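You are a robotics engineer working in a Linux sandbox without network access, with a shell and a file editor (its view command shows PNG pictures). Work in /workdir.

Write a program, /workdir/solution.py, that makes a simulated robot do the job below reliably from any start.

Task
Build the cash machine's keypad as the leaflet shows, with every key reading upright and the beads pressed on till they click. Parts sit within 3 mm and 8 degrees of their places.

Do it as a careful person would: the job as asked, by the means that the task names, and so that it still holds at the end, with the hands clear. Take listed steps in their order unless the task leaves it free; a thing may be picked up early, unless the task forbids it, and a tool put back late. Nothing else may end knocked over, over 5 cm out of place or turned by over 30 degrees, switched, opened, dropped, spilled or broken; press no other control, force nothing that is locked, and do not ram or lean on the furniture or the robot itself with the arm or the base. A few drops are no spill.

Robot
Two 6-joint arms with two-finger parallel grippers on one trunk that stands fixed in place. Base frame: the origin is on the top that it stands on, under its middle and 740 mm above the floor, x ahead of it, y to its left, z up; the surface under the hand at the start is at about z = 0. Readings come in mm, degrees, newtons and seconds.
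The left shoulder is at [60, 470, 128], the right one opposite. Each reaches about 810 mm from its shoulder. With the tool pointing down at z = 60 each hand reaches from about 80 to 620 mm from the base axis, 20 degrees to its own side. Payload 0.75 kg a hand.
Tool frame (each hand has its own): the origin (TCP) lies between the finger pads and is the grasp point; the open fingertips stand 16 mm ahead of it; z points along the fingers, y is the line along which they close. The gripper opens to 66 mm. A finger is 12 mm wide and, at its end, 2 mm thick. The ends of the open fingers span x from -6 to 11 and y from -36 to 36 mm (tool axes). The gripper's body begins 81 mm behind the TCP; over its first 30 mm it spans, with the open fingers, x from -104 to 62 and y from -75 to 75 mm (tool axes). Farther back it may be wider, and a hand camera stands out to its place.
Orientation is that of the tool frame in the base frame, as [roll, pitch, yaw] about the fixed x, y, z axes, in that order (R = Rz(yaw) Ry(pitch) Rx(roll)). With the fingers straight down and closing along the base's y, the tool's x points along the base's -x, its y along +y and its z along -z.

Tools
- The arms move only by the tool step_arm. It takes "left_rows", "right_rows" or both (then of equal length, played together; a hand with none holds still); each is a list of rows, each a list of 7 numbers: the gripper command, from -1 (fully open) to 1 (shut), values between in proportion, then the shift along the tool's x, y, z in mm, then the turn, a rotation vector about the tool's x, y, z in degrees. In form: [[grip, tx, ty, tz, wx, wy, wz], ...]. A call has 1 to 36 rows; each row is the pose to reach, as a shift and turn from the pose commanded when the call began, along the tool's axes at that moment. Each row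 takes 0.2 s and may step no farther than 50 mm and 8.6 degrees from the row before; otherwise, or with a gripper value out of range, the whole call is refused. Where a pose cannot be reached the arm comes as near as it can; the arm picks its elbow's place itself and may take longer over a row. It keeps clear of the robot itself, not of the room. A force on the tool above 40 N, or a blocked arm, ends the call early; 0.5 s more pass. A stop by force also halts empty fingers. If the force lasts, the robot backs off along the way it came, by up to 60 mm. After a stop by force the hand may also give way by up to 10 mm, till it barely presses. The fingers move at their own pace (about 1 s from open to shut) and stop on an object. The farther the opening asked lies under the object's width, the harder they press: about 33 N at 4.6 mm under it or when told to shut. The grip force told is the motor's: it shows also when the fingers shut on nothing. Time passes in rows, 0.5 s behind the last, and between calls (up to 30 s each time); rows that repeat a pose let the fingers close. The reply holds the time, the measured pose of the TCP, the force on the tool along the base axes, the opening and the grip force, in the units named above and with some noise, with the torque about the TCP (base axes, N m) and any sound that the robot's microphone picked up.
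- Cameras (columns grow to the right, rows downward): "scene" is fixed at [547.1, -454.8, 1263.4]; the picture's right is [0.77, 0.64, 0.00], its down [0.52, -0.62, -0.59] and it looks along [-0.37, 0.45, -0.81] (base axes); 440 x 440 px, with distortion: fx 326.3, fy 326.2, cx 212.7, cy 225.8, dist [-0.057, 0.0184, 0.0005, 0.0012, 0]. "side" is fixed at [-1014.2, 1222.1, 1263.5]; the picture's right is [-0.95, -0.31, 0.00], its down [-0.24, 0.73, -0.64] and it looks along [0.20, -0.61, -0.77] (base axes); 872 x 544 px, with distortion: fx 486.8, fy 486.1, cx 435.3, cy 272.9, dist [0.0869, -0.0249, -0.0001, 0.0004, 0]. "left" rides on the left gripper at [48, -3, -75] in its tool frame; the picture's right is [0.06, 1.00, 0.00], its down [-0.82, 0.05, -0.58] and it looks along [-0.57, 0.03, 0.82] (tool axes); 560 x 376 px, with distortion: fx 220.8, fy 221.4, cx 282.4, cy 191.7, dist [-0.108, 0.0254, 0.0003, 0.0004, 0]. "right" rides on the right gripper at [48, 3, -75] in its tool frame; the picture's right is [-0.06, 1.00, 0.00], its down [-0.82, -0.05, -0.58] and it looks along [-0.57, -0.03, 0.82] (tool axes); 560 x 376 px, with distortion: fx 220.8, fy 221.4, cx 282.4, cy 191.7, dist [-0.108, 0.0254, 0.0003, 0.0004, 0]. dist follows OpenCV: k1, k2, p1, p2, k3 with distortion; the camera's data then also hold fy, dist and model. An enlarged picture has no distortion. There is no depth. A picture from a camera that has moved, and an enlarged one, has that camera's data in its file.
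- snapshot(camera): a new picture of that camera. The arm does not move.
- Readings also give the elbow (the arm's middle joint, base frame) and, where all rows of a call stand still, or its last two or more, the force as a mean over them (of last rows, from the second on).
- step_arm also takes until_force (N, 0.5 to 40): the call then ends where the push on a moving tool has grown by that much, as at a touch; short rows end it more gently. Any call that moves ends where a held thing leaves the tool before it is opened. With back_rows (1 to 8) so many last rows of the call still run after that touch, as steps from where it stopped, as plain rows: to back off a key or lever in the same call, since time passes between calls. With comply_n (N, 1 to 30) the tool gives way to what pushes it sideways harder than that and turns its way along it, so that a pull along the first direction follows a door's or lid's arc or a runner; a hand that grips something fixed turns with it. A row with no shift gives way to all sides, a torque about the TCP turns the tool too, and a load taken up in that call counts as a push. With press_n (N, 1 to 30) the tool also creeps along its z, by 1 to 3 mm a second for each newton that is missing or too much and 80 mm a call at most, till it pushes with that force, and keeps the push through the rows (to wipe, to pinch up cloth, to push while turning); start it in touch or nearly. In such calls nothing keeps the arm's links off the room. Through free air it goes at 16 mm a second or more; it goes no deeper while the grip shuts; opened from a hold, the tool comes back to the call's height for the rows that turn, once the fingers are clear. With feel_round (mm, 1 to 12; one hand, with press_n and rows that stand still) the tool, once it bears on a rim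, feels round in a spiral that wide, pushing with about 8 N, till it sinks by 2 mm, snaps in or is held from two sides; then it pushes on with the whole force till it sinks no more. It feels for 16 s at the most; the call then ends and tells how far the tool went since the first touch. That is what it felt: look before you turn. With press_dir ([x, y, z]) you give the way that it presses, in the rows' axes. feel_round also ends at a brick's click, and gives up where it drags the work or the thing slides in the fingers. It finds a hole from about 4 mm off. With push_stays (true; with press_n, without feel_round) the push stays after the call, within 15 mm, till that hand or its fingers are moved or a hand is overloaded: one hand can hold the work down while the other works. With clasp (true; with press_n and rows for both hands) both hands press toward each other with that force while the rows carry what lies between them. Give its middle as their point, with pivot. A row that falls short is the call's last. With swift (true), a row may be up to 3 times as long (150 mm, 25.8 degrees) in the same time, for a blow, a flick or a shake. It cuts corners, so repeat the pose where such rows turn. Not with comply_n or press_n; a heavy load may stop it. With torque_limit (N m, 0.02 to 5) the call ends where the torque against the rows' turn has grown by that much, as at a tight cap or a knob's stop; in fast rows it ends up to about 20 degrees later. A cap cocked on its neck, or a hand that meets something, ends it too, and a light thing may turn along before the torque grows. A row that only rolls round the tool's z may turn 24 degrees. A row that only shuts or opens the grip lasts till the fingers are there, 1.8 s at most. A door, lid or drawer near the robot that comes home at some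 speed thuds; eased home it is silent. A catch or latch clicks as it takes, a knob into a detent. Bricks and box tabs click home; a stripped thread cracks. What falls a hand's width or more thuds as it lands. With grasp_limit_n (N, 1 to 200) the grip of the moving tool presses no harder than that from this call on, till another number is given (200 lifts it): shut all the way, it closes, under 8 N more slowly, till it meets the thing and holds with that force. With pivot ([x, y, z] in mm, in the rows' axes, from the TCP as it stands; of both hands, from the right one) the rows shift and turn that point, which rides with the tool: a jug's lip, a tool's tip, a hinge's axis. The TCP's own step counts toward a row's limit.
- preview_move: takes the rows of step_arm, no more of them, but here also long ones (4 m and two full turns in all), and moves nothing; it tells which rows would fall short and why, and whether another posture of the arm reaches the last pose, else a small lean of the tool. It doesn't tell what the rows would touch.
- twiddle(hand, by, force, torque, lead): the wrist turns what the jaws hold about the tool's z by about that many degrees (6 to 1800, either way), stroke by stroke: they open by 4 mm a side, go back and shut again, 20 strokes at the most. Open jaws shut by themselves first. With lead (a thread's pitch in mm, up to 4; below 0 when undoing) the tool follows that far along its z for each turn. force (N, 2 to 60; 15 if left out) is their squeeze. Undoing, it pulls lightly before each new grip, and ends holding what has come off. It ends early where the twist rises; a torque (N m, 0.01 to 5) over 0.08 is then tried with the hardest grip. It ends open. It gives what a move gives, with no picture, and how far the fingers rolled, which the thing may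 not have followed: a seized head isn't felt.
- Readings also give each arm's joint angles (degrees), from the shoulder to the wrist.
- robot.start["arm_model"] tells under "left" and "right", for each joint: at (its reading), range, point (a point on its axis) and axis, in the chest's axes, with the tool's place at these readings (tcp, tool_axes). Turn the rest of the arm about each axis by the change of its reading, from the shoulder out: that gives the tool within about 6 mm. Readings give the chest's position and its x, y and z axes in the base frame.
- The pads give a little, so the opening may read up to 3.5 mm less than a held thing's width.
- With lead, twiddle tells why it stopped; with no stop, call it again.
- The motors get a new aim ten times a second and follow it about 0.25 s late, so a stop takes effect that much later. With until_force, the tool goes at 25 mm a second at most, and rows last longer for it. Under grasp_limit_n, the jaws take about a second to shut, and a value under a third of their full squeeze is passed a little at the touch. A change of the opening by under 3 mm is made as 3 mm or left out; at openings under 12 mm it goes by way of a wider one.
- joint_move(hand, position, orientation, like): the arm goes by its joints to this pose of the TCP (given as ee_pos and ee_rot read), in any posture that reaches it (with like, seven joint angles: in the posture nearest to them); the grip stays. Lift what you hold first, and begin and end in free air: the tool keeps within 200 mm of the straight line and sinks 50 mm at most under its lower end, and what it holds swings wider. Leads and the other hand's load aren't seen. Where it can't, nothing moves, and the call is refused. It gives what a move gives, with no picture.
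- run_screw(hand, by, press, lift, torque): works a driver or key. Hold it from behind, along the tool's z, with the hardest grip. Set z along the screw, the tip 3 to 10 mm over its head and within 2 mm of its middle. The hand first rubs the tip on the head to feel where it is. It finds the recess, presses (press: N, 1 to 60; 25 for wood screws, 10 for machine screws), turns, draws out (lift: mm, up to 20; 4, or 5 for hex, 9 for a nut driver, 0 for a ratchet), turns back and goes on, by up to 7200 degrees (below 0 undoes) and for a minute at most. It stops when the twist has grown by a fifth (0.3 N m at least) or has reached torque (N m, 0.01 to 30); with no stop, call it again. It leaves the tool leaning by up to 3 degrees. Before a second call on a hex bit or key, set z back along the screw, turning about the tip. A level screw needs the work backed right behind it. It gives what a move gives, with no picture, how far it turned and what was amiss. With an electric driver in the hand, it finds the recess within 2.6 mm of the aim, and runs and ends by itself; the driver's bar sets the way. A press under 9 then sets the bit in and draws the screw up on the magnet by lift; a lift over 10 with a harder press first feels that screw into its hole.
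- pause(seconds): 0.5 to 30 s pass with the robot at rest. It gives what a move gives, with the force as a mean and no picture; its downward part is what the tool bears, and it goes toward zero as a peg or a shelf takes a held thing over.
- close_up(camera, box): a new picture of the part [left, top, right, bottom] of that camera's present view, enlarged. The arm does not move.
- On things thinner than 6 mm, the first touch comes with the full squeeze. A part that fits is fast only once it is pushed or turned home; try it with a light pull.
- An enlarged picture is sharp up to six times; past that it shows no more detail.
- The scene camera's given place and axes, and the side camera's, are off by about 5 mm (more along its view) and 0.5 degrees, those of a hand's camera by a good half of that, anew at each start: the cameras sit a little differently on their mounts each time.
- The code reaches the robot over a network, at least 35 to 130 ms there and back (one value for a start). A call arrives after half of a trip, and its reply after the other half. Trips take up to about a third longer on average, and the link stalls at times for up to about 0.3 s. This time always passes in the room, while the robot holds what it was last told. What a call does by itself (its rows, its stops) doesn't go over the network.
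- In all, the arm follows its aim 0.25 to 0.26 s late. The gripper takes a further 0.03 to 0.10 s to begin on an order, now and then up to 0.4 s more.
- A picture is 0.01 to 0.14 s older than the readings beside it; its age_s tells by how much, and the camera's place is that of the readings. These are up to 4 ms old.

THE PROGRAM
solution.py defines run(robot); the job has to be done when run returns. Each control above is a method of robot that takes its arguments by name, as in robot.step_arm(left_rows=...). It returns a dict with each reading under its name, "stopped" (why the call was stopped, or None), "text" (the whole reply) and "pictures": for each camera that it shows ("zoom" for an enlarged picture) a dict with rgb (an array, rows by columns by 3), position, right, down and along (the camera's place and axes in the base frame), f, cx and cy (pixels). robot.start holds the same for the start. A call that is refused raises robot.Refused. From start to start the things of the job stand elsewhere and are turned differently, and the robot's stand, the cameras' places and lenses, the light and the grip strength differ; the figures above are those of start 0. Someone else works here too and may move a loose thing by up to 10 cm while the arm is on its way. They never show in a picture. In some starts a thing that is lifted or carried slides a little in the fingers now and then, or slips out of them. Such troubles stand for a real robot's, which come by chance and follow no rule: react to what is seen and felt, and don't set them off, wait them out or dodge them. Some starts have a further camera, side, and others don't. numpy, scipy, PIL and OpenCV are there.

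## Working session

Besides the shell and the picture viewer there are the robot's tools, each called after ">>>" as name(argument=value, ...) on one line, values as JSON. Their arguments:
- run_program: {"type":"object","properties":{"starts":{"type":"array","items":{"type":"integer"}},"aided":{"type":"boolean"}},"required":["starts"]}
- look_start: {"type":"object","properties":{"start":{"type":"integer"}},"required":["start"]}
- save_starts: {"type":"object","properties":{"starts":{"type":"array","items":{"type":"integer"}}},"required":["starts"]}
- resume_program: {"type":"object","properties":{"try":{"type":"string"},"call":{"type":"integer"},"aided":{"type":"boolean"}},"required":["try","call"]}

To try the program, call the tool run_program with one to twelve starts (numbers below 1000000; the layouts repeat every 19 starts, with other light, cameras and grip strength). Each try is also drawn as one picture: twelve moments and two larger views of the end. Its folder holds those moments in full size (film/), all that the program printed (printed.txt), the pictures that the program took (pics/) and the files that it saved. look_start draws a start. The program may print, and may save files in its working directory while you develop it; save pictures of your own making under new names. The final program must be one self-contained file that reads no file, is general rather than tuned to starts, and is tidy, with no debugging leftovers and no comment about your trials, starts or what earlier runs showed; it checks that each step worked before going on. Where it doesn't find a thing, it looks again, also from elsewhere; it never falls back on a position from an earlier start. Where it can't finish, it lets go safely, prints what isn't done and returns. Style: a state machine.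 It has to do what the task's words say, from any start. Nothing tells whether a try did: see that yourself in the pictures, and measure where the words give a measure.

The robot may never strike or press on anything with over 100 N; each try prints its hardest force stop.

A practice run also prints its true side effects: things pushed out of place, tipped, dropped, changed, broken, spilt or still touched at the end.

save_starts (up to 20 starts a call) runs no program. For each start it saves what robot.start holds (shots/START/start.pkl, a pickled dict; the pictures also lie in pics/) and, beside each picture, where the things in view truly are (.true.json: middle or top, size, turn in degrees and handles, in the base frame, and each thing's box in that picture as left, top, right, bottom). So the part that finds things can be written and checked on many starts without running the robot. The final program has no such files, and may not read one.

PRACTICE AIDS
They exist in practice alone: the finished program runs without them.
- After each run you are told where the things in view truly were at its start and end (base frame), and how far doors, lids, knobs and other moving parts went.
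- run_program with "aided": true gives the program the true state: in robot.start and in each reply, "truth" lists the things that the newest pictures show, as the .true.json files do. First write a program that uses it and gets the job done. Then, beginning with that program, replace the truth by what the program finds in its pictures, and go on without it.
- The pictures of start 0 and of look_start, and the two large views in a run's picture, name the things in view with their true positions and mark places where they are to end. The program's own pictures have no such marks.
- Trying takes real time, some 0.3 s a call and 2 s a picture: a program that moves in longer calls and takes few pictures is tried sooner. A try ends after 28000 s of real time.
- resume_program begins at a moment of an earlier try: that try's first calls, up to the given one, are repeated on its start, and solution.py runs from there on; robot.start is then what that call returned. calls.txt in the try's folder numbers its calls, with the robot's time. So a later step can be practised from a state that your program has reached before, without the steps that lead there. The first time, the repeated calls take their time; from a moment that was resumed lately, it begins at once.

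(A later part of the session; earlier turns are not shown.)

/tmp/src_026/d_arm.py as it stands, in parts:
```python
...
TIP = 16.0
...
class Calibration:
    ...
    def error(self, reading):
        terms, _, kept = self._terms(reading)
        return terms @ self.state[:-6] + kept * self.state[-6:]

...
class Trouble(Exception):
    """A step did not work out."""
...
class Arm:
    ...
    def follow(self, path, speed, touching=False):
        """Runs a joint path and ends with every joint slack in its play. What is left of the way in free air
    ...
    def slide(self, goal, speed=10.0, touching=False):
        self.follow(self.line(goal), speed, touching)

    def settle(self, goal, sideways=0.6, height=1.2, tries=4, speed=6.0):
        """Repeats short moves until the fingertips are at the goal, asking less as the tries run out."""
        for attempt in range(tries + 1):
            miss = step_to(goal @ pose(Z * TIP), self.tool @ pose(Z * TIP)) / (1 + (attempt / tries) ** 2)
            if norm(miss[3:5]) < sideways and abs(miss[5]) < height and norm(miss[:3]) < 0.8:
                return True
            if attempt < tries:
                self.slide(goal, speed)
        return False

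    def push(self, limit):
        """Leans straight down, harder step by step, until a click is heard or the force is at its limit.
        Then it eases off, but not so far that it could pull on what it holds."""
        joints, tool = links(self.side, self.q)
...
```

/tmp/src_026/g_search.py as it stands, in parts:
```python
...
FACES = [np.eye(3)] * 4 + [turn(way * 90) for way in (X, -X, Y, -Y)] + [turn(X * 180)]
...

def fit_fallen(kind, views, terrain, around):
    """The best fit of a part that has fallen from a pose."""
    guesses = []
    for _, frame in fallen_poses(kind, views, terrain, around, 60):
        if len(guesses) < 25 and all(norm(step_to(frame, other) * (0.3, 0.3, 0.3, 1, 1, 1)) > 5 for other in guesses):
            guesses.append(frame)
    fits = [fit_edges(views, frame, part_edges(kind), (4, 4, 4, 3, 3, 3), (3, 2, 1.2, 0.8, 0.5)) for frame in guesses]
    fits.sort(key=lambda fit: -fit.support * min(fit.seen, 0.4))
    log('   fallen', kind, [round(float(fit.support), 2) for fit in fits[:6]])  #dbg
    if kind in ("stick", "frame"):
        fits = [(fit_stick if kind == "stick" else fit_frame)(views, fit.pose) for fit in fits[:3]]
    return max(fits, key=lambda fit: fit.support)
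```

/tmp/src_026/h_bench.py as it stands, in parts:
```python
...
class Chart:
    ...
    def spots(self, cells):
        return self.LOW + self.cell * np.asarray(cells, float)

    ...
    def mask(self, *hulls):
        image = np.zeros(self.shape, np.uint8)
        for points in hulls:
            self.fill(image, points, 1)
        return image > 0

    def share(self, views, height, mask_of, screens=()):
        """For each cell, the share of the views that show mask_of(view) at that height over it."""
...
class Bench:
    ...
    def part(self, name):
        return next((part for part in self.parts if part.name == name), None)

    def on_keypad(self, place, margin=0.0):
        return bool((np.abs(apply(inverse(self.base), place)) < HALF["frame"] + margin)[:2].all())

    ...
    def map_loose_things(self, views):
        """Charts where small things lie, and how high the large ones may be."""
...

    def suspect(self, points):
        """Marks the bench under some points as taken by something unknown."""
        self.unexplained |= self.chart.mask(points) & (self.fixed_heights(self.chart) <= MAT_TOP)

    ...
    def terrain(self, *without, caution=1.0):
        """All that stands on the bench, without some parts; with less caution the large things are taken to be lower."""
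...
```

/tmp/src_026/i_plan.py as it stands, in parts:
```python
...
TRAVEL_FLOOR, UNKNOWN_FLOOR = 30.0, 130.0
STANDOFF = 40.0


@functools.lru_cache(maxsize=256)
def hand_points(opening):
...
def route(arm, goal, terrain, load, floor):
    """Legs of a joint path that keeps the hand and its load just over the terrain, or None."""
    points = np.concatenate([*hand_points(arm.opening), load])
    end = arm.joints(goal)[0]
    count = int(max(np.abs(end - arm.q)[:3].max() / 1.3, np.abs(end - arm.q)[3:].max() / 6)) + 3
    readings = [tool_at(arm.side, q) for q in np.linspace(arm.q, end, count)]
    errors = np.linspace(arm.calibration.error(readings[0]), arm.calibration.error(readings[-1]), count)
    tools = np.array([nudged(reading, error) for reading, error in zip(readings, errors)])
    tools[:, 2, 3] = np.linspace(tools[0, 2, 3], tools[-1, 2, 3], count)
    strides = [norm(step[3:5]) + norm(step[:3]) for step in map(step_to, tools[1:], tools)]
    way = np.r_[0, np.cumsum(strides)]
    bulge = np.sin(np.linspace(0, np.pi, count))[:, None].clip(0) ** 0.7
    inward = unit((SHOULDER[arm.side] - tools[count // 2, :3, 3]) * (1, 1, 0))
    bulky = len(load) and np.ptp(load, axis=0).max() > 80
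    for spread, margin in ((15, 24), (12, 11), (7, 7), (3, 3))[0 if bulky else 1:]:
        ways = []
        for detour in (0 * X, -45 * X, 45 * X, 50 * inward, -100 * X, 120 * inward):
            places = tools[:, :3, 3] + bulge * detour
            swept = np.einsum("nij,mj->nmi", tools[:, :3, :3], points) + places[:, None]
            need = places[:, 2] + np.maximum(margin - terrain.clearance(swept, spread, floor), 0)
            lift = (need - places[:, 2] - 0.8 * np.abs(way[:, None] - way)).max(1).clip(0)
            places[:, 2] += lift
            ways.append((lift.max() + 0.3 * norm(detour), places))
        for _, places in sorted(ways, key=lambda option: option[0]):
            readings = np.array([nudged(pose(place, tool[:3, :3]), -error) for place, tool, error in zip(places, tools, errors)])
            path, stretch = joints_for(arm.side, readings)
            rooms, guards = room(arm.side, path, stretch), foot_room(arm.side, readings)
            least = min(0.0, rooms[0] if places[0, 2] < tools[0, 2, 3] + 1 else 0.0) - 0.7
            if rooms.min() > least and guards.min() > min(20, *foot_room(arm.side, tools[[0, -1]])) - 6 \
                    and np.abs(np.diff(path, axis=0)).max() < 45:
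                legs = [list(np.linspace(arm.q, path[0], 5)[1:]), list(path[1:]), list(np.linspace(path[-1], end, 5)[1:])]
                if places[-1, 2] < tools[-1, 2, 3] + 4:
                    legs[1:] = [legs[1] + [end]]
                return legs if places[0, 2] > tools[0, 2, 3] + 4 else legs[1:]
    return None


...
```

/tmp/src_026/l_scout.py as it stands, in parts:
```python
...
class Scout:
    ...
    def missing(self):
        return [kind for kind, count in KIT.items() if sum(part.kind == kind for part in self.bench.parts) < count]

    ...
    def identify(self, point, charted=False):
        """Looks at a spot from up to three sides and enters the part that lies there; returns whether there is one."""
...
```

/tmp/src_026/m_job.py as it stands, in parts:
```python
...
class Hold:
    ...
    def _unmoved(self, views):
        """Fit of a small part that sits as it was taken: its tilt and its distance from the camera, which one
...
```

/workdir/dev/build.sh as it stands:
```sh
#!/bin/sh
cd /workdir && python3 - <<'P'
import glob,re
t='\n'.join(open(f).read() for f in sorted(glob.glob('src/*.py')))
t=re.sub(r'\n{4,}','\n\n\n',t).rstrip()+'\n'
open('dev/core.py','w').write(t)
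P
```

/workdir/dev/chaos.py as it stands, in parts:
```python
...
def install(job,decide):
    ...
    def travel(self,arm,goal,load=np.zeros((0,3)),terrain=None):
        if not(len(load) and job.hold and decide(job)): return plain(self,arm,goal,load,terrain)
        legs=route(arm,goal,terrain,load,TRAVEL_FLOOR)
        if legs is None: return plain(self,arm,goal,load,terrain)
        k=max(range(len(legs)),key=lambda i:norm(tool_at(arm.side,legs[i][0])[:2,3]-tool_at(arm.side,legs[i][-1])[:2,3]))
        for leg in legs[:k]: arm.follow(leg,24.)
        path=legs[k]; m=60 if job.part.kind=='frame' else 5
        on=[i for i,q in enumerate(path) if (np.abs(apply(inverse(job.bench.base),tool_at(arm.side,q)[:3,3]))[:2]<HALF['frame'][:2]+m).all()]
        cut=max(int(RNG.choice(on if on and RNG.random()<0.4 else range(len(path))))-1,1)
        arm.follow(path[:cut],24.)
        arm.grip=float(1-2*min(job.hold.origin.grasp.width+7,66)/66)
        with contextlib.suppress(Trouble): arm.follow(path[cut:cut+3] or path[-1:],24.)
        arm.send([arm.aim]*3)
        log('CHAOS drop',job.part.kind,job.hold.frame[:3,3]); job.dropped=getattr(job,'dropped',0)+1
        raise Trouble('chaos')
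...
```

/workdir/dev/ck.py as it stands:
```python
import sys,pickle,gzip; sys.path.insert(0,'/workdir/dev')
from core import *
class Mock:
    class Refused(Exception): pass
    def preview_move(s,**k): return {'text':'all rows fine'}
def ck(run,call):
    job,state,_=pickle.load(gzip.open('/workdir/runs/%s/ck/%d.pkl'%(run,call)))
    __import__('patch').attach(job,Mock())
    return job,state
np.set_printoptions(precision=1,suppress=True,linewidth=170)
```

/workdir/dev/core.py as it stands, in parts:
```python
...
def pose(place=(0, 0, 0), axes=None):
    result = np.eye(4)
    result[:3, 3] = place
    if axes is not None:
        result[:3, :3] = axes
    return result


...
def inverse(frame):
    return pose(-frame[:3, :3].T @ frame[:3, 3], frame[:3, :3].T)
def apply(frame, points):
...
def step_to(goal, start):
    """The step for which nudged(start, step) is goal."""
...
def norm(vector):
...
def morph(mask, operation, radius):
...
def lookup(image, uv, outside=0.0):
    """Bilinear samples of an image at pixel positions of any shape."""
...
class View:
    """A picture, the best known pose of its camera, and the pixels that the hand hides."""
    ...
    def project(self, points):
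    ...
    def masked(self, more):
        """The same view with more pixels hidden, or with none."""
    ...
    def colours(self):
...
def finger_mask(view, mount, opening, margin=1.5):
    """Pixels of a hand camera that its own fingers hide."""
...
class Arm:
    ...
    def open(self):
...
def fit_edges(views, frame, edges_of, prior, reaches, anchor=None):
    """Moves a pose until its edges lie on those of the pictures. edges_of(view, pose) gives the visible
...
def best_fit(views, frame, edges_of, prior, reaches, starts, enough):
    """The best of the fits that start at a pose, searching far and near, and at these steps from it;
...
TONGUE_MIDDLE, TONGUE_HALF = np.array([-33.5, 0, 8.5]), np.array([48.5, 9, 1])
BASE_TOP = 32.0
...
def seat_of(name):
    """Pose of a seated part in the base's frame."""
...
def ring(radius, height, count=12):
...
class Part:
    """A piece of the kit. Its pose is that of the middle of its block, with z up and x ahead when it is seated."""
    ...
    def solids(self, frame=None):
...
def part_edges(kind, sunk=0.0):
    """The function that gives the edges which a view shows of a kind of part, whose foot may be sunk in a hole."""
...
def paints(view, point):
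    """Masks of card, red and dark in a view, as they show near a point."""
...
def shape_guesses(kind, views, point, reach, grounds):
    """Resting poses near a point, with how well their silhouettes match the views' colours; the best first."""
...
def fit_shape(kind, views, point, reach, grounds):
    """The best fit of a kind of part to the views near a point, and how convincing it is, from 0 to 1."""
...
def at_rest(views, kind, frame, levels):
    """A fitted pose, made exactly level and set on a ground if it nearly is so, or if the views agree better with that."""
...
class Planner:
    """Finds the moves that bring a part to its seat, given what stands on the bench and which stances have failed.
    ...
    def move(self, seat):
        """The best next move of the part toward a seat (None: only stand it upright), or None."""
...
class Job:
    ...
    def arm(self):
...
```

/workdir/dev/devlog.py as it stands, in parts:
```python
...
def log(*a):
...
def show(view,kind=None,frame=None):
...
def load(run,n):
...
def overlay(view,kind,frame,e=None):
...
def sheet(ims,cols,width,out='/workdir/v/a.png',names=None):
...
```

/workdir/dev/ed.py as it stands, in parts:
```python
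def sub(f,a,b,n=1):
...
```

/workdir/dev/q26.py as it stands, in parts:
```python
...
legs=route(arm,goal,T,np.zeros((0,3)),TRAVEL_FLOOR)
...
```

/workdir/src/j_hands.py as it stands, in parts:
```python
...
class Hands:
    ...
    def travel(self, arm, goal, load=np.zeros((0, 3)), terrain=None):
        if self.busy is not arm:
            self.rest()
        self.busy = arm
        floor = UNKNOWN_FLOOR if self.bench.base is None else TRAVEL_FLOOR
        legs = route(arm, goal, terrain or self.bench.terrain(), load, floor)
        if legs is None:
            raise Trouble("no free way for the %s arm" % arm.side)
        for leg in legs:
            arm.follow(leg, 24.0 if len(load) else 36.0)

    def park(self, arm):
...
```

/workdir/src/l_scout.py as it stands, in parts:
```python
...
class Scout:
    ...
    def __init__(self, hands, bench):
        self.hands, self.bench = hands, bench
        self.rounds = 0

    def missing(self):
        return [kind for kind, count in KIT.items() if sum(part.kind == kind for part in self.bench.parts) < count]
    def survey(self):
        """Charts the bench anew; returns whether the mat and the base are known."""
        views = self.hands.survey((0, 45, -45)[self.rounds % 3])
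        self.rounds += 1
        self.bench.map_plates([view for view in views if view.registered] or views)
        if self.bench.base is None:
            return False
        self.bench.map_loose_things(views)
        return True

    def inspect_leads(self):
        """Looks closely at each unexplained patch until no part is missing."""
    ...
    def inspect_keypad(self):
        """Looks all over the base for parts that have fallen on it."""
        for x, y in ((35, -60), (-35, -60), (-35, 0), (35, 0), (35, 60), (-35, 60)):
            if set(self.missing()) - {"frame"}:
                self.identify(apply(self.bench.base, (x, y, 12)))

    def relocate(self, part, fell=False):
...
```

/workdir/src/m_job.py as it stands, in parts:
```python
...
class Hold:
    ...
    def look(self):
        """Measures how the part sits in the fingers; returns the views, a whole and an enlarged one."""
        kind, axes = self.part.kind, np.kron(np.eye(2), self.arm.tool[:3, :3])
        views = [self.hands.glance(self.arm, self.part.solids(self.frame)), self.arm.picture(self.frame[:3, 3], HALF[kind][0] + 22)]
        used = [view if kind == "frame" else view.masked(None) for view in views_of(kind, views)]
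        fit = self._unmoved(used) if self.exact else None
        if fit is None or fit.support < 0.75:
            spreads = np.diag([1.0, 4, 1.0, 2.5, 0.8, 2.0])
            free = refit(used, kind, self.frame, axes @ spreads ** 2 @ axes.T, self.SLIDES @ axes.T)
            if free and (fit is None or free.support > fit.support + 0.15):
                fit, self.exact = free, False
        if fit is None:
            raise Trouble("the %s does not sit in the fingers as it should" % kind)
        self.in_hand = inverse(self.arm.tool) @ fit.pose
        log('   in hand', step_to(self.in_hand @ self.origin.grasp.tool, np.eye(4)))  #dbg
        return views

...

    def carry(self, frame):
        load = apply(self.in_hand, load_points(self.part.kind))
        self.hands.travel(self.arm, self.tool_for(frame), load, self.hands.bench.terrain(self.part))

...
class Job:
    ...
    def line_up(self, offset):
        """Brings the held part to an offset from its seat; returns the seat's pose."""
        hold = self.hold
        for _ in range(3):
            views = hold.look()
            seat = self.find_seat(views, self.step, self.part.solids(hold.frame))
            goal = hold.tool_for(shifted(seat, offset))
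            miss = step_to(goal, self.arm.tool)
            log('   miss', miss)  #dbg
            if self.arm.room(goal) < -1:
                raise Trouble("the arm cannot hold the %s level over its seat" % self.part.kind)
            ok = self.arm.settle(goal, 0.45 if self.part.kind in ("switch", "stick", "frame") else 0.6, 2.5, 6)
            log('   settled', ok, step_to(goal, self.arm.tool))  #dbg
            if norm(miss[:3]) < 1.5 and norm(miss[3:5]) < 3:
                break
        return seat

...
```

```bash
cd /workdir; grep -l "pics/" dev/*.py; cat runs/028_start217/pics/1094_right.json | head -c 600; echo; cat > dev/whole.py <<'E'
import glob,json,re,cv2,numpy as np,core,devlog
def whole(run,n,arm_mount=None,opening=None):
    """the whole picture taken just before dbg zoom picture n"""
    v,k,f=devlog.load(run,n)
    call=int(re.search(r'pic %d call (\d+)'%n,open('/workdir/runs/%s/log.txt'%run).read()).group(1))
    calls=[l.split() for l in open('/workdir/runs/%s/calls.txt'%run)]
    i=sum(c[3] in('snapshot','close_up') for c in calls[:call])
    files=sorted((p for p in glob.glob('/workdir/runs/%s/pics/*.png'%run) if not p.split('/')[-1].startswith('000')),key=lambda p:int(p.split('/')[-1].split('_')[0]))
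    p=files[i-2]; assert 'zoom' in files[i-1] and 'zoom' not in p,(p,files[i-1])
    j=json.load(open(p[:-3]+'json')); j['rgb']=cv2.imread(p)[...,::-1]
    if 'f' not in j: j['f']=j['fx']
    w=core.View(j,v.camera)
    if arm_mount is not None: w.hidden=core.finger_mask(w,arm_mount,opening)
    return w,v,k,f
E
cd dev; cat > q27.py <<'E'
from ck import *
from whole import whole
import devlog
job,_=ck('028_start217',219); arm=job.hold.arm; inh=job.hold.in_hand
def ends(views,frame):
    out=[]
    for sign in (1,-1):
        def edges_of(view,frame):
            e=part_edges('stick')(view,frame); return e[(np.abs(e.along[:,1])>0.7)&(sign*(e.points[:,0]-TONGUE_MIDDLE[0])>40)]
        f=fit_edges(views,frame,edges_of,(0.02,)*3+(0.3,)*3,(0.8,)); out+=[round(float(f.support),2),round(float(f.seen),2)]
    return out
ims=[]
for n in (42,43,45,47,49,56):
    w,v,k,f=whole('028_start217',n,arm.mount,17.1); views=[w.masked(None),v.masked(None)]
    tool=v.camera@inverse(arm.mount); f0=tool@inh
    along=f0[:3,0]; P=np.diag([1,1,1,1,1,1.]); P[3:,3:]-=0.98*np.outer(along,along)
    a=best_fit(views,f0,part_edges('stick'),P,(1.2,.8,.5),(),.85)
    print(n,'unmoved %.2f'%a.support,ends(views,a.pose),step_to(a.pose,f0),'| logged',ends(views,f),step_to(f,f0))
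    if n in(43,56): ims+=[devlog.overlay(w,k,a.pose),devlog.overlay(w,k,f)]
devlog.sheet(ims,2,660)
E
python3 q27.py
```

```text
dev/q21.py
dev/sv.py
dev/t1.py
dev/t6.py
{"position": [379.7, -77.4, 186.4], "right": [0.073, 0.9959, -0.0528], "down": [0.9687, -0.0582, 0.2415], "along": [0.2374, -0.0688, -0.969], "f": 220.8, "cx": 282.4, "cy": 191.7, "fy": 221.4, "dist": [-0.108, 0.0254, 0.0003, 0.0004, 0], "model": "radial", "age_s": 0.041}
42 unmoved 0.99 [1.0, 1.0, 0.0, 0.0] [-0.1  0.1 -0.  -0.   0.   0. ] | logged [1.0, 1.0, 0.0, 0.0] [ 0. -0.  0.  0. -0.  0.]
43 unmoved 0.93 [0.93, 1.0, 0.0, 0.0] [-0.1  0.2 -0.1  0.  -0.  -0.3] | logged [1.0, 1.0, 0.0, 0.0] [-0.5  0.3 -0.1  6.3 -0.1 -0.4]
45 unmoved 0.94 [1.0, 1.0, 0.0, 0.0] [ 0.1  0.1 -0.1  0.1  0.  -0.1] | logged [1.0, 1.0, 0.0, 0.0] [-0.7  0.4 -0.1  6.6 -0.1 -0.3]
47 unmoved 0.95 [1.0, 1.0, 0.0, 0.0] [ 0.2  0.2 -0.   0.1  0.  -0.1] | logged [1.0, 1.0, 0.0, 0.0] [-0.5  0.4 -0.1  7.9 -0.  -0.2]
49 unmoved 0.95 [1.0, 1.0, 0.0, 0.0] [-0.2  1.2  0.  -0.  -0.  -0.2] | logged [1.0, 1.0, 0.0, 0.0] [-0.7  1.3  0.   9.7 -0.  -0.4]
56 unmoved 0.99 [1.0, 1.0, 0.0, 0.0] [-0.5  3.   0.  -0.1 -0.  -0.2] | logged [1.0, 1.0, 0.0, 0.0] [-0.1  2.8  0.  13.5  0.  -0.1]
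```

View /workdir/v/a.png

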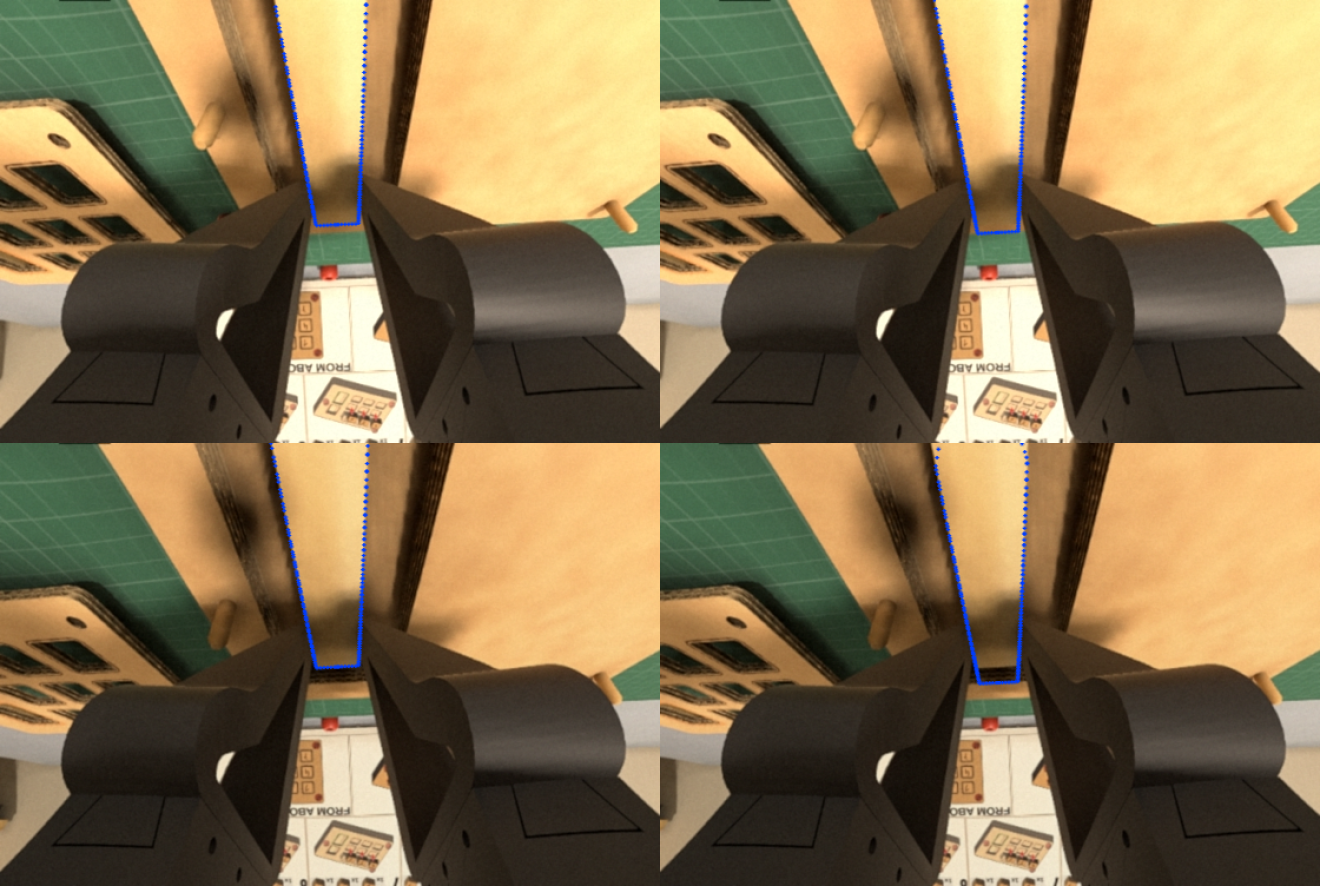

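```bash
cd /workdir/dev; cat > q28.py <<'E'
from ck import *
import devlog
job,_=ck('028_start6',168); b=job.bench
V=[devlog.load('028_start6',n)[0] for n in (33,34,35)]
seat=b.base@seat_of('switch'); print(seat[:3,3])
for point,levels in ((np.array([253.9,-66,42]),[32,17]),(np.array([253.9,-66,24]),[14]),(np.array([253.9,-66,24]),[17])):
  for pair in ((0,1),(0,2),(1,2)):
    vs=[V[i] for i in pair]
    g=shape_guesses('switch',vs,point,20,levels)[:1]
    m,f=fit_shape('switch',vs,point,20,levels); print(levels,pair,'%.2f'%g[0][0],g[0][1][:3,3],'%.2f'%m,f and (round(f.support,2),step_to(f.pose,seat)))
ims=[v.rgb.astype(np.uint8) for v in V]+[(paints(v,seat[:3,3])*255).astype(np.uint8) for v in V]
devlog.sheet(ims,3,400)
E
python3 q28.py; grep -n "class Colours" -A32 ../src/c_view.py
```

```text
[254.4 -65.7  20. ]
[32, 17] (0, 1) 0.51 [248.  -64.5  27. ] 0.23 (np.float64(0.48), array([79. ,  1. , -1.2,  0.7,  6.8,  9.3]))
[32, 17] (0, 2) 0.38 [259.3 -72.4  27. ] 0.00 None
[32, 17] (1, 2) 0.37 [259.3 -72.4  27. ] 0.00 None
[14] (0, 1) 0.52 [248.  -64.5  24. ] 0.21 (np.float64(0.41), array([79.5, 51. , 27.4, -6.3,  2.6,  4.8]))
[14] (0, 2) 0.54 [259.8 -68.5  24. ] 0.24 (np.float64(0.51), array([ 71.2, -68.9, -72.3,   4.4,  -0.2,   4.8]))
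[14] (1, 2) 0.50 [258.9 -69.7  24. ] 0.23 (np.float64(0.45), array([  34.6, -108.2, -118. ,    4.1,   -3.5,    4.9]))
[17] (0, 1) 0.51 [247.  -63.5  27. ] 0.44 (np.float64(0.91), array([-2.3,  1.6,  0.3, -0.3,  0.1, -0.8]))
[17] (0, 2) 0.42 [261.9 -66.   27. ] 0.22 (np.float64(0.51), array([ 72.4, -64.5, -74.4,   6.9,  -0.7,   3.4]))
[17] (1, 2) 0.36 [253.9 -65.   23. ] 0.00 None
121:class Colours:
122-    """Masks of the colours on the bench, from the red and blue shares of each pixel."""
123-
124-    def __init__(self, rgb):
125-        smooth = blur(rgb, 0.9)
126-        logs = np.log(smooth + 3)
127-        red, blue = logs[..., 0] - logs[..., 1], logs[..., 2] - logs[..., 1]
128-        self.light = smooth.max(-1)
129-        self.warmth = red - blue
130-        self.mat = (red < -0.15) & (blue < -0.08) & (blue > -0.6) & (self.warmth < 0.25)
131-        self.lime = (red < 0.0) & (blue < -0.7)
132-        self.red = (red > 0.42) & (blue > np.maximum(-0.5 * red - 0.15, 0.25 - 1.1 * red))
133-        self.yellow = (red > 0.1) & (red < 0.48) & (blue < -0.76)
134-        self.warm = (self.warmth > np.interp(self.light, (190, 245), (0.42, 0.27))) & ~self.mat
135-        self.grey = (np.abs(self.warmth - 0.1) < 0.24) & (red > -0.15)
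136-        self.black = (red > -0.15) & (self.light < 0.3 * np.percentile(self.light[::4, ::4], 80))
137-
138-
139-def grid_pose(view):
140-    """Camera pose that makes the mat's ruling square, its covariance, and where the heavy lines are."""
141-    mat = morph(view.colours.mat & ~view.hidden, cv2.MORPH_ERODE, 2)
142-    if mat.sum() < 2500:
143-        return None
144-    light, weight = np.log(view.rgb.sum(2) + 10), mat.astype(np.float32)
145-    sigma = float(np.clip(view.focal[0] * 2 / max(view.eye[2], 60), 1.5, 6))
146-    relief = np.clip(light - blur(light * weight, sigma) / (blur(weight, sigma) + 1e-4), -0.12, 0.3)
147-    rows, columns = np.nonzero(mat)
148-    chosen = np.random.default_rng(0).permutation(len(rows))[:30000]
149-    rows, columns = rows[chosen], columns[chosen]
150-    rays, relief = view.rays(np.c_[columns, rows]), relief[rows, columns]
151-    camera = view.camera
152-    for absolute in (False,) * 4 + (True,) * 3:
153-        world = rays @ camera[:3, :3].T
```

View /workdir/v/a.png

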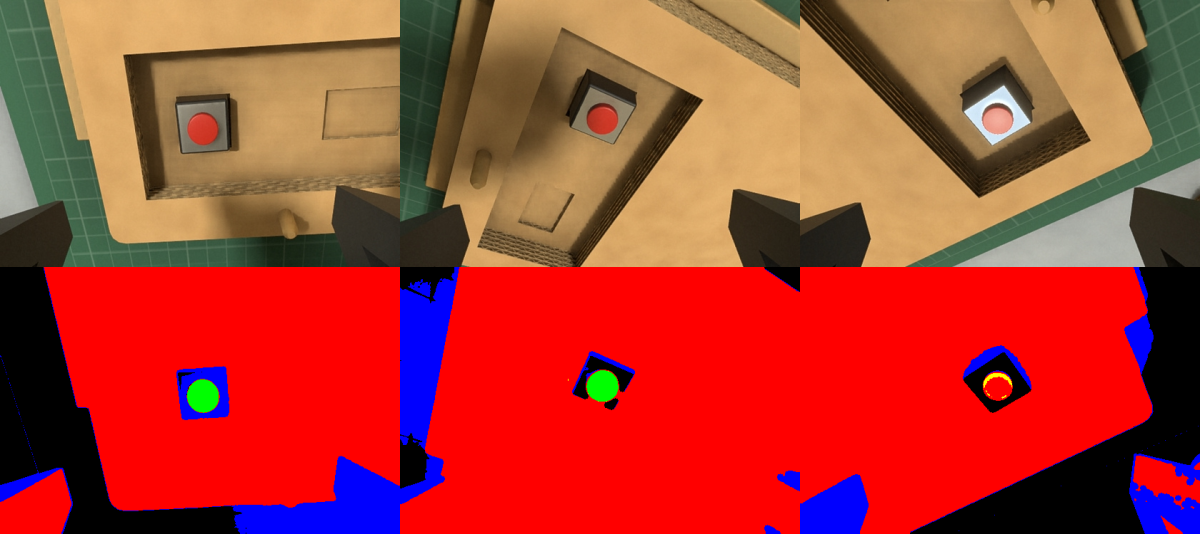

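```bash
cd /workdir/dev; cat > /tmp/e1.py <<'E'
from ed import sub
sub('i_plan.py','''STANDOFF = 40.0
''','''STANDOFF = 40.0
# Room kept beside the hand, under it at the ends of a way and in its middle, and the millimetres a row that this allows.
BERTHS = [(15, 24, 30, 24), (12, 11, 28, 36), (12, 11, 11, 16), (7, 7, 7, 12), (3, 3, 3, 10)]
''')
sub('i_plan.py','''    """Legs of a joint path that keeps the hand and its load just over the terrain, or None."""''','''    """Legs of a joint path that keeps the hand and its load over the terrain, and the speed for them."""''')
sub('i_plan.py','''    errors = np.linspace(arm.calibration.error(readings[0]), arm.calibration.error(readings[-1]), count)
''','''    errors = [arm.calibration.error(reading) for reading in readings]
''')
sub('i_plan.py','''    for spread, margin in ((15, 24), (12, 11), (7, 7), (3, 3))[0 if bulky else 1:]:
        ways = []
''','''    for spread, at_ends, midway, speed in BERTHS[0 if bulky else 1:]:
        margin, ways = np.minimum(at_ends + 0.25 * np.minimum(way, way[-1] - way), midway), []
''')
sub('i_plan.py','''0.8 * np.abs(way[:, None] - way)''','''0.6 * np.abs(way[:, None] - way)''')
sub('i_plan.py','''                return legs if places[0, 2] > tools[0, 2, 3] + 4 else legs[1:]
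    return None
''','''                log('   berth', spread, midway, round(way[-1]))  #dbg
                return legs if places[0, 2] > tools[0, 2, 3] + 4 else legs[1:], min(speed, 24) if len(load) else speed
    raise Trouble("no free way for the %s arm" % arm.side)
''')
sub('j_hands.py','''        legs = route(arm, goal, terrain or self.bench.terrain(), load, floor)
        if legs is None:
            raise Trouble("no free way for the %s arm" % arm.side)
        for leg in legs:
            arm.follow(leg, 24.0 if len(load) else 36.0)
''','''        legs, speed = route(arm, goal, terrain or self.bench.terrain(), load, floor)
        for leg in legs:
            arm.follow(leg, speed)
''')
sub('d_arm.py','''        """Repeats short moves until the fingertips are at the goal, asking less as the tries run out."""
        for attempt in range(tries + 1):
            miss = step_to(goal @ pose(Z * TIP), self.tool @ pose(Z * TIP)) / (1 + (attempt / tries) ** 2)
            if norm(miss[3:5]) < sideways and abs(miss[5]) < height and norm(miss[:3]) < 0.8:
                return True
            if attempt < tries:
                self.slide(goal, speed)
        return False
''','''        """Repeats short moves until the fingertips are at the goal, asking less as the tries run out.
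        It gives up where they stay well off, so as not to press on what is in their way."""
        last, blocked = math.inf, 0.0
        for attempt in range(tries):
            miss = step_to(goal @ pose(Z * TIP), self.tool @ pose(Z * TIP))
            distance, slack = norm(miss[3:]), 1 + (attempt / tries) ** 2
            last, blocked = distance, blocked + distance if distance > max(last - 1.0, 3.0) else 0.0
            if blocked > 8 or norm(miss[3:5]) < sideways * slack and abs(miss[5]) < height * slack and norm(miss[:3]) < 0.8 * slack:
                log(*['   BLOCKED', miss] * int(blocked > 8))  #dbg
                return
            self.slide(goal, speed)
''')
sub('m_job.py','''            ok = self.arm.settle(goal, 0.45 if self.part.kind in ("switch", "stick", "frame") else 0.6, 2.5, 6)
            log('   settled', ok, step_to(goal, self.arm.tool))  #dbg
''','''            self.arm.settle(goal, 0.45 if self.part.kind in ("switch", "stick", "frame") else 0.6, 2.5, 6)
            log('   settled', step_to(goal, self.arm.tool))  #dbg
''')
sub('m_job.py','''        fit = self._unmoved(used) if self.exact else None
''','''        fit = self._unslid(used) if kind == "stick" else self._unmoved(used) if self.exact else None
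''')
sub('m_job.py','''    def carry(self, frame):''','''    def _unslid(self, views):
        """Fit of the stick if its end is still where it was; a wide search may take the pocket's rim for that end."""
        def ends(view, frame):
            edges = part_edges("stick")(view, frame)
            return edges[np.abs(edges.along[:, 1]) > 0.7]

        fit = fit_edges(views, self.frame, part_edges("stick"), (1,) * 6, (1.2, 0.8, 0.5))
        log('   unslid', fit.support, fit_edges(views, fit.pose, ends, (0.02,) * 6, (0.8,)).support, step_to(fit.pose, self.frame))  #dbg
        show(views[-1], "stick", fit.pose)  #dbg
        return fit if fit.support > 0.85 and fit_edges(views, fit.pose, ends, (0.02,) * 6, (0.8,)).support > 0.7 else None

    def carry(self, frame):''')
sub('g_search.py','''def fit_fallen(kind''','''def fit_switch(views, frame):
    """Of the switch's poses that have the body much where a given one has it, the fit with the most support."""
    fits = [fit_edges(views, frame @ pose(axes=face), part_edges("switch"), (6, 6, 6, 3, 3, 3), (4, 2.5, 1.5, 1.0, 0.6))
            for face in FACES[3:]]
    return max(fits, key=lambda fit: fit.support)


def fit_fallen(kind''')
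sub('g_search.py','''    if kind in ("stick", "frame"):
        fits = [(fit_stick if kind == "stick" else fit_frame)(views, fit.pose) for fit in fits[:3]]
''','''    if fit_rivals := {"stick": fit_stick, "frame": fit_frame, "switch": fit_switch}.get(kind):
        fits = [fit_rivals(views, fit.pose) for fit in fits[:3]]
''')
sub('h_bench.py','''    def suspect(self, points):''','''    def red_spots(self, views):
        """Points on the keypad that show a red which no known part explains."""
        height = BASE_TOP + 11
        known = [part.solids()[0] for part in self.parts if part.kind in ("bead", "switch")]
        red = (self.chart.share(views, height, lambda view: view.colours.red) > 0.4) & ~morph(self.chart.mask(*known), cv2.MORPH_DILATE, 1)
        cells = cv2.connectedComponentsWithStats(morph(red, cv2.MORPH_OPEN, 1).astype(np.uint8))[3][1:, ::-1]
        return [point for spot in self.chart.spots(cells) if self.on_keypad(point := np.r_[spot, height], 10)]

    def suspect(self, points):''')
sub('l_scout.py','''        self.rounds = 0
''','''        self.rounds = 0
        self.red_spots = []
''')
sub('l_scout.py','''        self.bench.map_loose_things(views)
''','''        self.bench.map_loose_things(views)
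        self.red_spots = self.bench.red_spots(views)
        log('  red spots', *self.red_spots)  #dbg
''')
sub('l_scout.py','''        for x, y in ((35, -60), (-35, -60), (-35, 0), (35, 0), (35, 60), (-35, 60)):
            if set(self.missing()) - {"frame"}:
                self.identify(apply(self.bench.base, (x, y, 12)))
''','''        grid = [apply(self.bench.base, (x, y, 12)) for x, y in ((35, -60), (-35, -60), (-35, 0), (35, 0), (35, 60), (-35, 60))]
        for point in self.red_spots + grid:
            if set(self.missing()) - {"frame"}:
                self.identify(point)
''')
E
PYTHONPATH=. python3 /tmp/e1.py; sed -i "s/log(\*\['   BLOCKED', miss\] \* int(blocked > 8))  #dbg/blocked > 8 and log('   BLOCKED', miss)  #dbg/" ../src/d_arm.py; grep -n "route(\|settle(" ../src/*.py chaos.py; sed -i 's/        legs=route(arm,goal,terrain,load,TRAVEL_FLOOR)/        legs,_=route(arm,goal,terrain,load,TRAVEL_FLOOR)/' chaos.py; echo "    if not hasattr(job.scout,'red_spots'): job.scout.red_spots=[]" >> patch.py; sh build.sh
cat > q29.py <<'E'
from ck import *
import devlog
job,_=ck('028_start6',168); b=job.bench; lost=job.hold.part
V=[devlog.load('028_start6',n)[0] for n in (33,34,35)]
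seat=b.base@seat_of('switch'); b.parts=[p for p in b.parts if p is not lost]
f=fit_fallen('switch',V,b.terrain(caution=0),job.hold.frame); print(f.support,f.seen,step_to(f.pose,seat))
p=Part('switch',at_rest(V,'switch',f.pose,b.levels(f.pose[:3,3])),'switch'); print(step_to(p.pose,seat)); b.parts.append(p)
m=Planner(job.hands.arms,b,p,failed=[],caution=1.).move(seat); print(m and (m.final,m.cost))
E
python3 q29.py; sed -i 's/^legs=route(\(.*\))$/legs,speed=route(\1)/; s/36\.))/speed))/' q26.py; python3 q26.py | tail -16
```

```text
../src/d_arm.py:248:    def settle(self, goal, sideways=0.6, height=1.2, tries=4, speed=6.0):
../src/i_plan.py:17:def route(arm, goal, terrain, load, floor):
../src/j_hands.py:20:        legs, speed = route(arm, goal, terrain or self.bench.terrain(), load, floor)
../src/m_job.py:84:        self.arm.settle(self.tool_for(shifted(frame, 0.5 * Z)), 4.0, 1.0, 3)
../src/m_job.py:258:            arm.settle(stance.tool @ pose(-Z * 16), 1.5, 3, 2, 10)
../src/m_job.py:262:            arm.settle(stance.tool, 1.0, 1.0, 7)
../src/m_job.py:315:            self.arm.settle(goal, 0.45 if self.part.kind in ("switch", "stick", "frame") else 0.6, 2.5, 6)
../src/m_job.py:355:            arm.settle(shifted(tool, 4 * Z), 0.7, 2.5)
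chaos.py:10:        legs=route(arm,goal,terrain,load,TRAVEL_FLOOR)
0.8811881188118812 1.0 [ 125.3 -124.6    0.1   -0.3    0.1   -0.4]
[ 125.3 -124.6    0.1   -0.3    0.1   -0.4]
None
[ 34.6  19.8  93.8   0.1  53.8 -97.7] [ 458.7 -198.1   78.1] clear 42 lowest over keypad [ 411.2 -208.9   96.2]
[  36.9   21.6   90.9   -0.9   54.8 -100.5] [ 457.7 -178.3   77.8] clear 39 lowest over keypad [ 412.3 -201.6   76.8]
[  39.2   23.5   88.    -1.9   55.9 -103.4] [ 455.5 -158.2   77.5] clear 38 lowest over keypad [ 406.4 -187.8   82.9]
[  41.5   25.3   85.1   -2.9   57.  -106.2] [ 452.2 -138.    77.1] clear 38 lowest over keypad [ 412.  -169.4   75.8]
[  43.7   27.2   82.1   -3.8   58.2 -109.2] [ 447.8 -117.7   76.6] clear 37 lowest over keypad [ 410.7 -152.8   75.4]
[  46.    28.9   78.8   -4.8   59.8 -112.1] [442.1 -97.3  79.1] clear 40 lowest over keypad [ 408.5 -135.7   78.2]
[  48.4   30.6   75.4   -5.7   61.6 -115.2] [435.2 -76.9  82.1] clear 38 lowest over keypad [ 410.2 -115.2   75.8]
[  50.7   32.5   72.2   -6.6   62.9 -118.2] [427.1 -56.7  82.5] clear 30 lowest over keypad [409.9 -94.3  71.8]
[  53.    34.4   69.1   -7.6   64.1 -121.3] [417.7 -36.7  81.6] clear 21 lowest over keypad [411.8 -69.6  61.8]
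[  55.4   36.2   65.7   -8.5   65.7 -124.4] [407.1 -17.   82.8] clear 23 lowest over keypad [406.5 -48.9  61.3]
[  57.7   37.7   60.9   -9.3   69.1 -127.9] [395.2   2.4  94.6] clear 21 lowest over keypad [398.1 -29.9  73.9]
[  60.1   39.8   57.6  -10.2   70.4 -131.1] [382.1  21.3  93.4] clear 25 lowest over keypad [388.4 -11.   73.5]
[  62.5   42.1   55.7  -11.3   69.6 -134. ] [368.1  40.8  82.3] clear 48 lowest over keypad [364.8 -10.   85.8]
[  64.9   44.6   54.   -12.4   68.8 -136.7] [352.3  58.4  67.4] clear 41 lowest over keypad [342.  -11.2  94.1]
[  67.3   46.6   50.7  -13.4   70.6 -140. ] [335.   74.2  66.1] clear 41 lowest over keypad [324.3 -10.3 114.7]
[  68.5   47.6   48.9  -13.8   71.4 -141.6] [326.2  82.4  65.7] clear 41 lowest over keypad [322.6 -11.5 125.3]
```

```bash
cd /workdir/dev; cat > /tmp/e2.py <<'E'
from ed import sub
sub('g_search.py','''    """Of the switch's poses that have the body much where a given one has it, the fit with the most support."""
    fits = [fit_edges(views, frame @ pose(axes=face), part_edges("switch"), (6, 6, 6, 3, 3, 3), (4, 2.5, 1.5, 1.0, 0.6))
            for face in FACES[3:]]
    return max(fits, key=lambda fit: fit.support)
''','''    """Of the switch's poses that have the body much where a given one has it, the fit that has the button on red."""
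    def redness(fit):
        return max((lookup(view.colours.red.astype(np.float32), view.project(apply(fit.pose, ring(4, 9)))).mean()
                    for view in views if apply(inverse(fit.pose), view.eye)[2] > 9), default=0)

    fits = [fit_edges(views, frame @ pose(axes=face), part_edges("switch"), (6, 6, 6, 3, 3, 3), (4, 2.5, 1.5, 1.0, 0.6))
            for face in FACES[3:]]
    return max(fits, key=lambda fit: fit.support + 0.5 * redness(fit))
''')
E
PYTHONPATH=. python3 /tmp/e2.py; sh build.sh; python3 q29.py; cat ../src/k_grasp.py
```

```text
0.863517060367454 1.0 [-1.3  1.9 90.6 -0.2  0.1 -0.8]
[-1.3  1.9 90.6 -0.2  0.1 -0.8]
(True, np.float64(5.629573931084756))

# ---------------------------------------------------------------- planning grasps

STEEPEST_PUT = 40


@dataclass(eq=False)
class Grasp:
    """The tool's pose in a part's frame, the width between the fingers, and the lean from the part's axis."""
    tool: np.ndarray
    width: float
    lean: float
    cost: float


@dataclass(eq=False)
class Stance:
    """A way for an arm to take or leave a part that has the pose frame; gap is the fingers' room on each side."""
    arm: Arm
    grasp: Grasp
    frame: np.ndarray
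    gap: float
    cost: float

    @property
    def tool(self):
        return self.frame @ self.grasp.tool

    @property
    def opening(self):
        return min(self.grasp.width + 2 * self.gap, FULL_OPENING)


@dataclass
class Move:
    """One carry of a part: to its seat, or to a free spot from which it can go on."""
    pick: Stance
    put: Stance
    cost: float
    final: bool


def grasps_at(tip, axis, width, leans, cost, backs=(0, 2.5), down=-Z):
    """Grasps with the fingertips at a point of a part, closing along an axis, leaning about it from the way down."""
    grasps = []
    for closing, lean, back in itertools.product((axis, -axis), sorted({*leans, *np.negative(leans)}), backs):
        along = turn(closing * lean) @ down
        tool = pose(tip - (TIP + back) * along, np.c_[np.cross(closing, along), closing, along])
        grasps.append(Grasp(tool, width, math.copysign(round(angle(along, -Z)), lean), cost + 2 * back))
    return grasps


@functools.cache
def grasps_of(kind):
    """Ways to hold a kind of part: by its sides or, where it lies, by its top and bottom."""
    half, leans = HALF[kind], (0, 10, 20, 30, 40, 50, 60, 75, 90, 105, 117, 130, 140)
    if kind == "frame":
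        webs = 2 * (KEY_PITCH - HALF["key"][0] - PLAY)
        return [grasp for seat, axis, cost in (("5", X, 4), ("5", Y, 4), ("6", X, 0))
                for grasp in grasps_at((0, KEY_SEATS[seat][1], -1.5), axis, webs, (0, 8, 16), cost, (0, 1))]
    if kind == "stick":
        grasps = grasps_at(-Z, Y, 18, leans[:5], 0)
        grasps += [grasp for y in (-3, 3) for grasp in grasps_at((0, y, -4.5), X, 30, (62,), 10, (0,)) if y * grasp.tool[1, 2] < 0]
        grasps += grasps_at(-2 * Z, X, 30, (135,), 10, (0,))
    elif kind == "bead":
        grasps = [grasp for yaw in range(0, 180, 30) for grasp in grasps_at(0 * Z, turn(Z * yaw) @ X, 17, leans, 5, (-2.5, 0))]
    else:
        grasps = [grasp for axis in (X, Y) for grasp in grasps_at(0.5 * Z, axis, 2 * half @ axis, leans, 0.3 * (half @ axis - half[1]))]
    heights = np.concatenate(SOLIDS[kind])[:, 2]
    for down in (Y, -Y) if kind == "stick" else (X, -X, Y, -Y):
        grasps += grasps_at(Z * (heights.max() + heights.min()) / 2, Z, np.ptp(heights), (0, 15, 30), 15, (0,), down)
    return grasps


def symmetries(kind):
    """Turns of a part after which it looks and fits the same."""
    return [pose(axes=turn(Z * yaw)) for yaw in range(0, 360, {"bead": 30, "switch": 90}.get(kind, 360))]


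def strain(arm, tools):
    """How awkward tool poses are for an arm; endless where they are out of the question."""
    spare, guard = room(arm.side, *joints_for(arm.side, tools)), foot_room(arm.side, tools)
    lean = np.degrees(np.arccos(np.clip(-tools[..., 2, 2], -1, 1)))
    cost = 0.2 * lean + 0.004 * lean ** 2 + (10 - spare).clip(0) + 0.2 * (30 - guard).clip(0)
    return np.where((spare > -4) & (guard > -25) & (lean < 52), cost, np.inf)


class Planner:
    """Finds the moves that bring a part to its seat, given what stands on the bench and which stances have failed.
    It can take some parts as gone, and keep the spots on which it leaves the part far from a place."""

    def __init__(self, arms, bench, part, failed=(), caution=1.0, gone=(), avoid=None):
        self.arms, self.bench, self.part, self.failed, self.avoid = arms, bench, part, failed, avoid
        self.terrain = bench.terrain(part, *gone, caution=caution)
        self.checked = {}

    def stance(self, arm, grasp, frame):
        """The stance with the most room for the fingers, or None if the hand does not fit or reach there."""
        tool = frame @ grasp.tool
        key = (arm.side, grasp.width, *np.round(tool[:3], 2).ravel())
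        if key not in self.checked:
            self.checked[key] = self._finger_room(arm, tool, grasp.width)
        if self.checked[key] is None:
            return None
        gap, cost = self.checked[key]
        cost += 25 * sum(other.arm is arm and norm(step_to(other.tool, tool)) < 14 for other in self.failed)
        return Stance(arm, grasp, frame, gap, cost + float(strain(arm, tool)))

    def _finger_room(self, arm, tool, width):
        way = [tool @ pose(-Z * back) for back in (0, 6, 13, 22, STANDOFF)]
        body = np.concatenate([apply(frame, hand_points(width + 10)[1]) for frame in way[::4]])
        tight = next((cost for spread, cost in ((14, 0), (7, 8)) if self.terrain.clearance(body, spread) > spread / 2), None)
        if tight is None:
            return None
        for gap, spread, cost in ((7, 5, 0), (5, 3, 2), (4, 2, 5), (3, 1, 10)):
            tips = np.concatenate([apply(frame, hand_points(min(width + 2 * gap, FULL_OPENING))[0]) for frame in way]
                                  + [apply(tool, hand_points(width)[0])])
            clearance = self.terrain.clearance(tips, spread)
            if clearance > 0.9:
                spare = min(arm.room(frame) for frame in (tool, way[-1], shifted(tool, STANDOFF * Z)))
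                if spare > 1.5 and arm.clears_foot(way[::-1]):
                    return gap, tight + cost + 2 * max(3 - clearance, 0) + max(6 - spare, 0)
                return None
        return None

    def stances(self, frames, steepest=180):
        """All stances at a part in one of these poses."""
        grasps = [grasp for grasp in grasps_of(self.part.kind) if abs(grasp.lean) <= steepest]
        tools = np.array([grasp.tool for grasp in grasps])
        found = [self.stance(arm, grasps[index], frame) for arm in self.arms for frame in frames
                 for index in np.flatnonzero(strain(arm, frame @ tools) < np.inf)]
        return [stance for stance in found if stance]

    def move(self, seat):
        """The best next move of the part toward a seat (None: only stand it upright), or None."""
        picks = self.stances([self.part.pose @ symmetry for symmetry in symmetries(self.part.kind)])
        puts = [] if seat is None else self.stances([shifted(seat, Z)], steepest=30)
        for put in puts:
            put.cost += 0.02 * put.grasp.lean ** 2 + 2 * put.grasp.cost
        by_grasp = {(put.arm, put.grasp): put for put in puts}
        moves = [Move(pick, put, pick.cost + put.cost, True) for pick in picks
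                 if (put := by_grasp.get((pick.arm, pick.grasp)))]
        best = min(moves, key=lambda move: move.cost, default=None)
        if not picks or self.part.kind == "frame" or (best and best.cost < 35 + min(put.cost for put in puts)):
            return best
        anyhow = [Stance(arm, grasp, None, 0, grasp.cost) for arm in self.arms for grasp in grasps_of(self.part.kind)]
        onward = puts or [stance for stance in anyhow if stance.grasp.lean == 0]
        upright = [pick for pick in picks if abs(pick.grasp.lean) <= 62]
        staged = self._staged(upright, onward, [np.eye(3)])
        if best or staged:
            return min(filter(None, (best, staged)), key=lambda move: move.cost)
        lying = [turn(way * 90) for way in (X, -X, Y, -Y)][:2 if self.part.kind == "stick" else 4]
        return self._staged(picks, [stance for stance in anyhow if 50 <= abs(stance.grasp.lean) <= 62], lying)

    def _free_spots(self, attitudes):
        """Poses on open mat in which the part could be left."""
        (near, right), (far, left) = self.bench.mat
        spots = [(x, y, 0) for x in np.arange(near + 20, far - 19, 20.0) for y in np.arange(right + 20, left - 19, 20.0)]
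        spots = np.array(spots)[self.terrain.heights(np.array(spots), 24) <= MAT_TOP]
        if self.avoid is not None:
            spots = spots[np.linalg.norm(spots - self.avoid, axis=1) > 130]
        points, frames = load_points(self.part.kind), []
        for attitude, yaw in itertools.product(attitudes, range(0, 360, 30 if len(attitudes) == 1 else 90)):
            axes = turn(Z * yaw) @ attitude
            turned = points @ axes.T
            free = self.terrain.heights(spots[:, None] + turned, 8).max(1) <= MAT_TOP
            frames += [pose(spot + Z * (MAT_TOP - turned[:, 2].min()), axes) for spot in spots[free]]
        return np.array(frames).reshape(-1, 4, 4)

    def _tipped(self, grasp, attitude):
        """Change of a part's pose in which it is put down tipped, to fall level, where the hand would lean too far."""
        excess = abs(grasp.lean) - STEEPEST_PUT
        if excess <= 0 or attitude[2, 2] < 1:
            return np.eye(4)
        axes = turn(grasp.tool[:3, 1] * -math.copysign(excess, grasp.lean))
        points = SOLIDS[self.part.kind][0]
        return pose(Z * (points[:, 2].min() - (points @ axes[2]).min()), axes)

    def _staged(self, picks, onward, attitudes):
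        """The best move to a free spot at which one of the onward stances can take the part up."""
        frames = self._free_spots(attitudes)
        picks, onward = cheapest(picks, 40), cheapest(onward, 40)
        if not (picks and onward and len(frames)):
            return None
        tips = [self._tipped(pick.grasp, attitudes[0]) for pick in picks]
        first = np.array([pick.cost + pick.grasp.cost + strain(pick.arm, frames @ (tip @ pick.grasp.tool))
                          for pick, tip in zip(picks, tips)])
        second = np.array([stance.cost + strain(stance.arm, frames @ stance.grasp.tool) for stance in onward])
        extra = 25 + 0.02 * np.linalg.norm(frames[:, :3, 3] - self.part.place, axis=1)
        extra += 8 * (self.terrain.heights(frames[:, :3, 3], 40) > MAT_TOP)
        total, best = first.min(0) + second.min(0) + extra, None
        for index in np.argsort(total)[:400]:
            if total[index] == np.inf or (best and total[index] > best.cost - 3):
                break
            frame = frames[index]
            puts = [(picks[k].cost + picks[k].grasp.cost + put.cost, picks[k], put) for k in np.argsort(first[:, index])[:3]
                    if first[k, index] < np.inf and (put := self.stance(picks[k].arm, picks[k].grasp, frame @ tips[k]))]
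            takes = [onward[k].cost + take.cost for k in np.argsort(second[:, index])[:3]
                     if puts and second[k, index] < np.inf and (take := self.stance(onward[k].arm, onward[k].grasp, frame))]
            if takes:
                cost, pick, put = min(puts, key=lambda option: option[0])
                if best is None or cost + min(takes) + extra[index] < best.cost:
                    best = Move(pick, put, cost + min(takes) + extra[index], False)
        return best


def cheapest(stances, count):
    """So many of the cheapest stances that differ in arm or grasp, taken in turn from each arm and lean."""
    groups = {}
    for stance in sorted(stances, key=lambda stance: stance.cost + stance.grasp.cost):
        groups.setdefault((stance.arm, stance.grasp.lean), {}).setdefault(stance.grasp, stance)
    turns = itertools.zip_longest(*(group.values() for group in groups.values()))
    return [stance for row in turns for stance in row if stance][:count]


@functools.cache
def load_points(kind):
    """Points all over a part."""
    return np.concatenate([box_points(solid.min(0), solid.max(0), 12) for solid in SOLIDS[kind]])
```

```bash
cd /workdir; cat > solution.py <<'E'
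import sys
sys.path.insert(0,'/workdir/dev')
import x4
def run(robot): x4.run(robot,(217,))
E
sh dev/build.sh; cd dev; python3 lint.py core.py | grep -v "unused local" | head
```

```text
unused globals ['run']
unused attrs ['check', 'choose', 'diagnose', 'press', 'recover', 'review', 'seat', 'stage']
self attrs never set []
```

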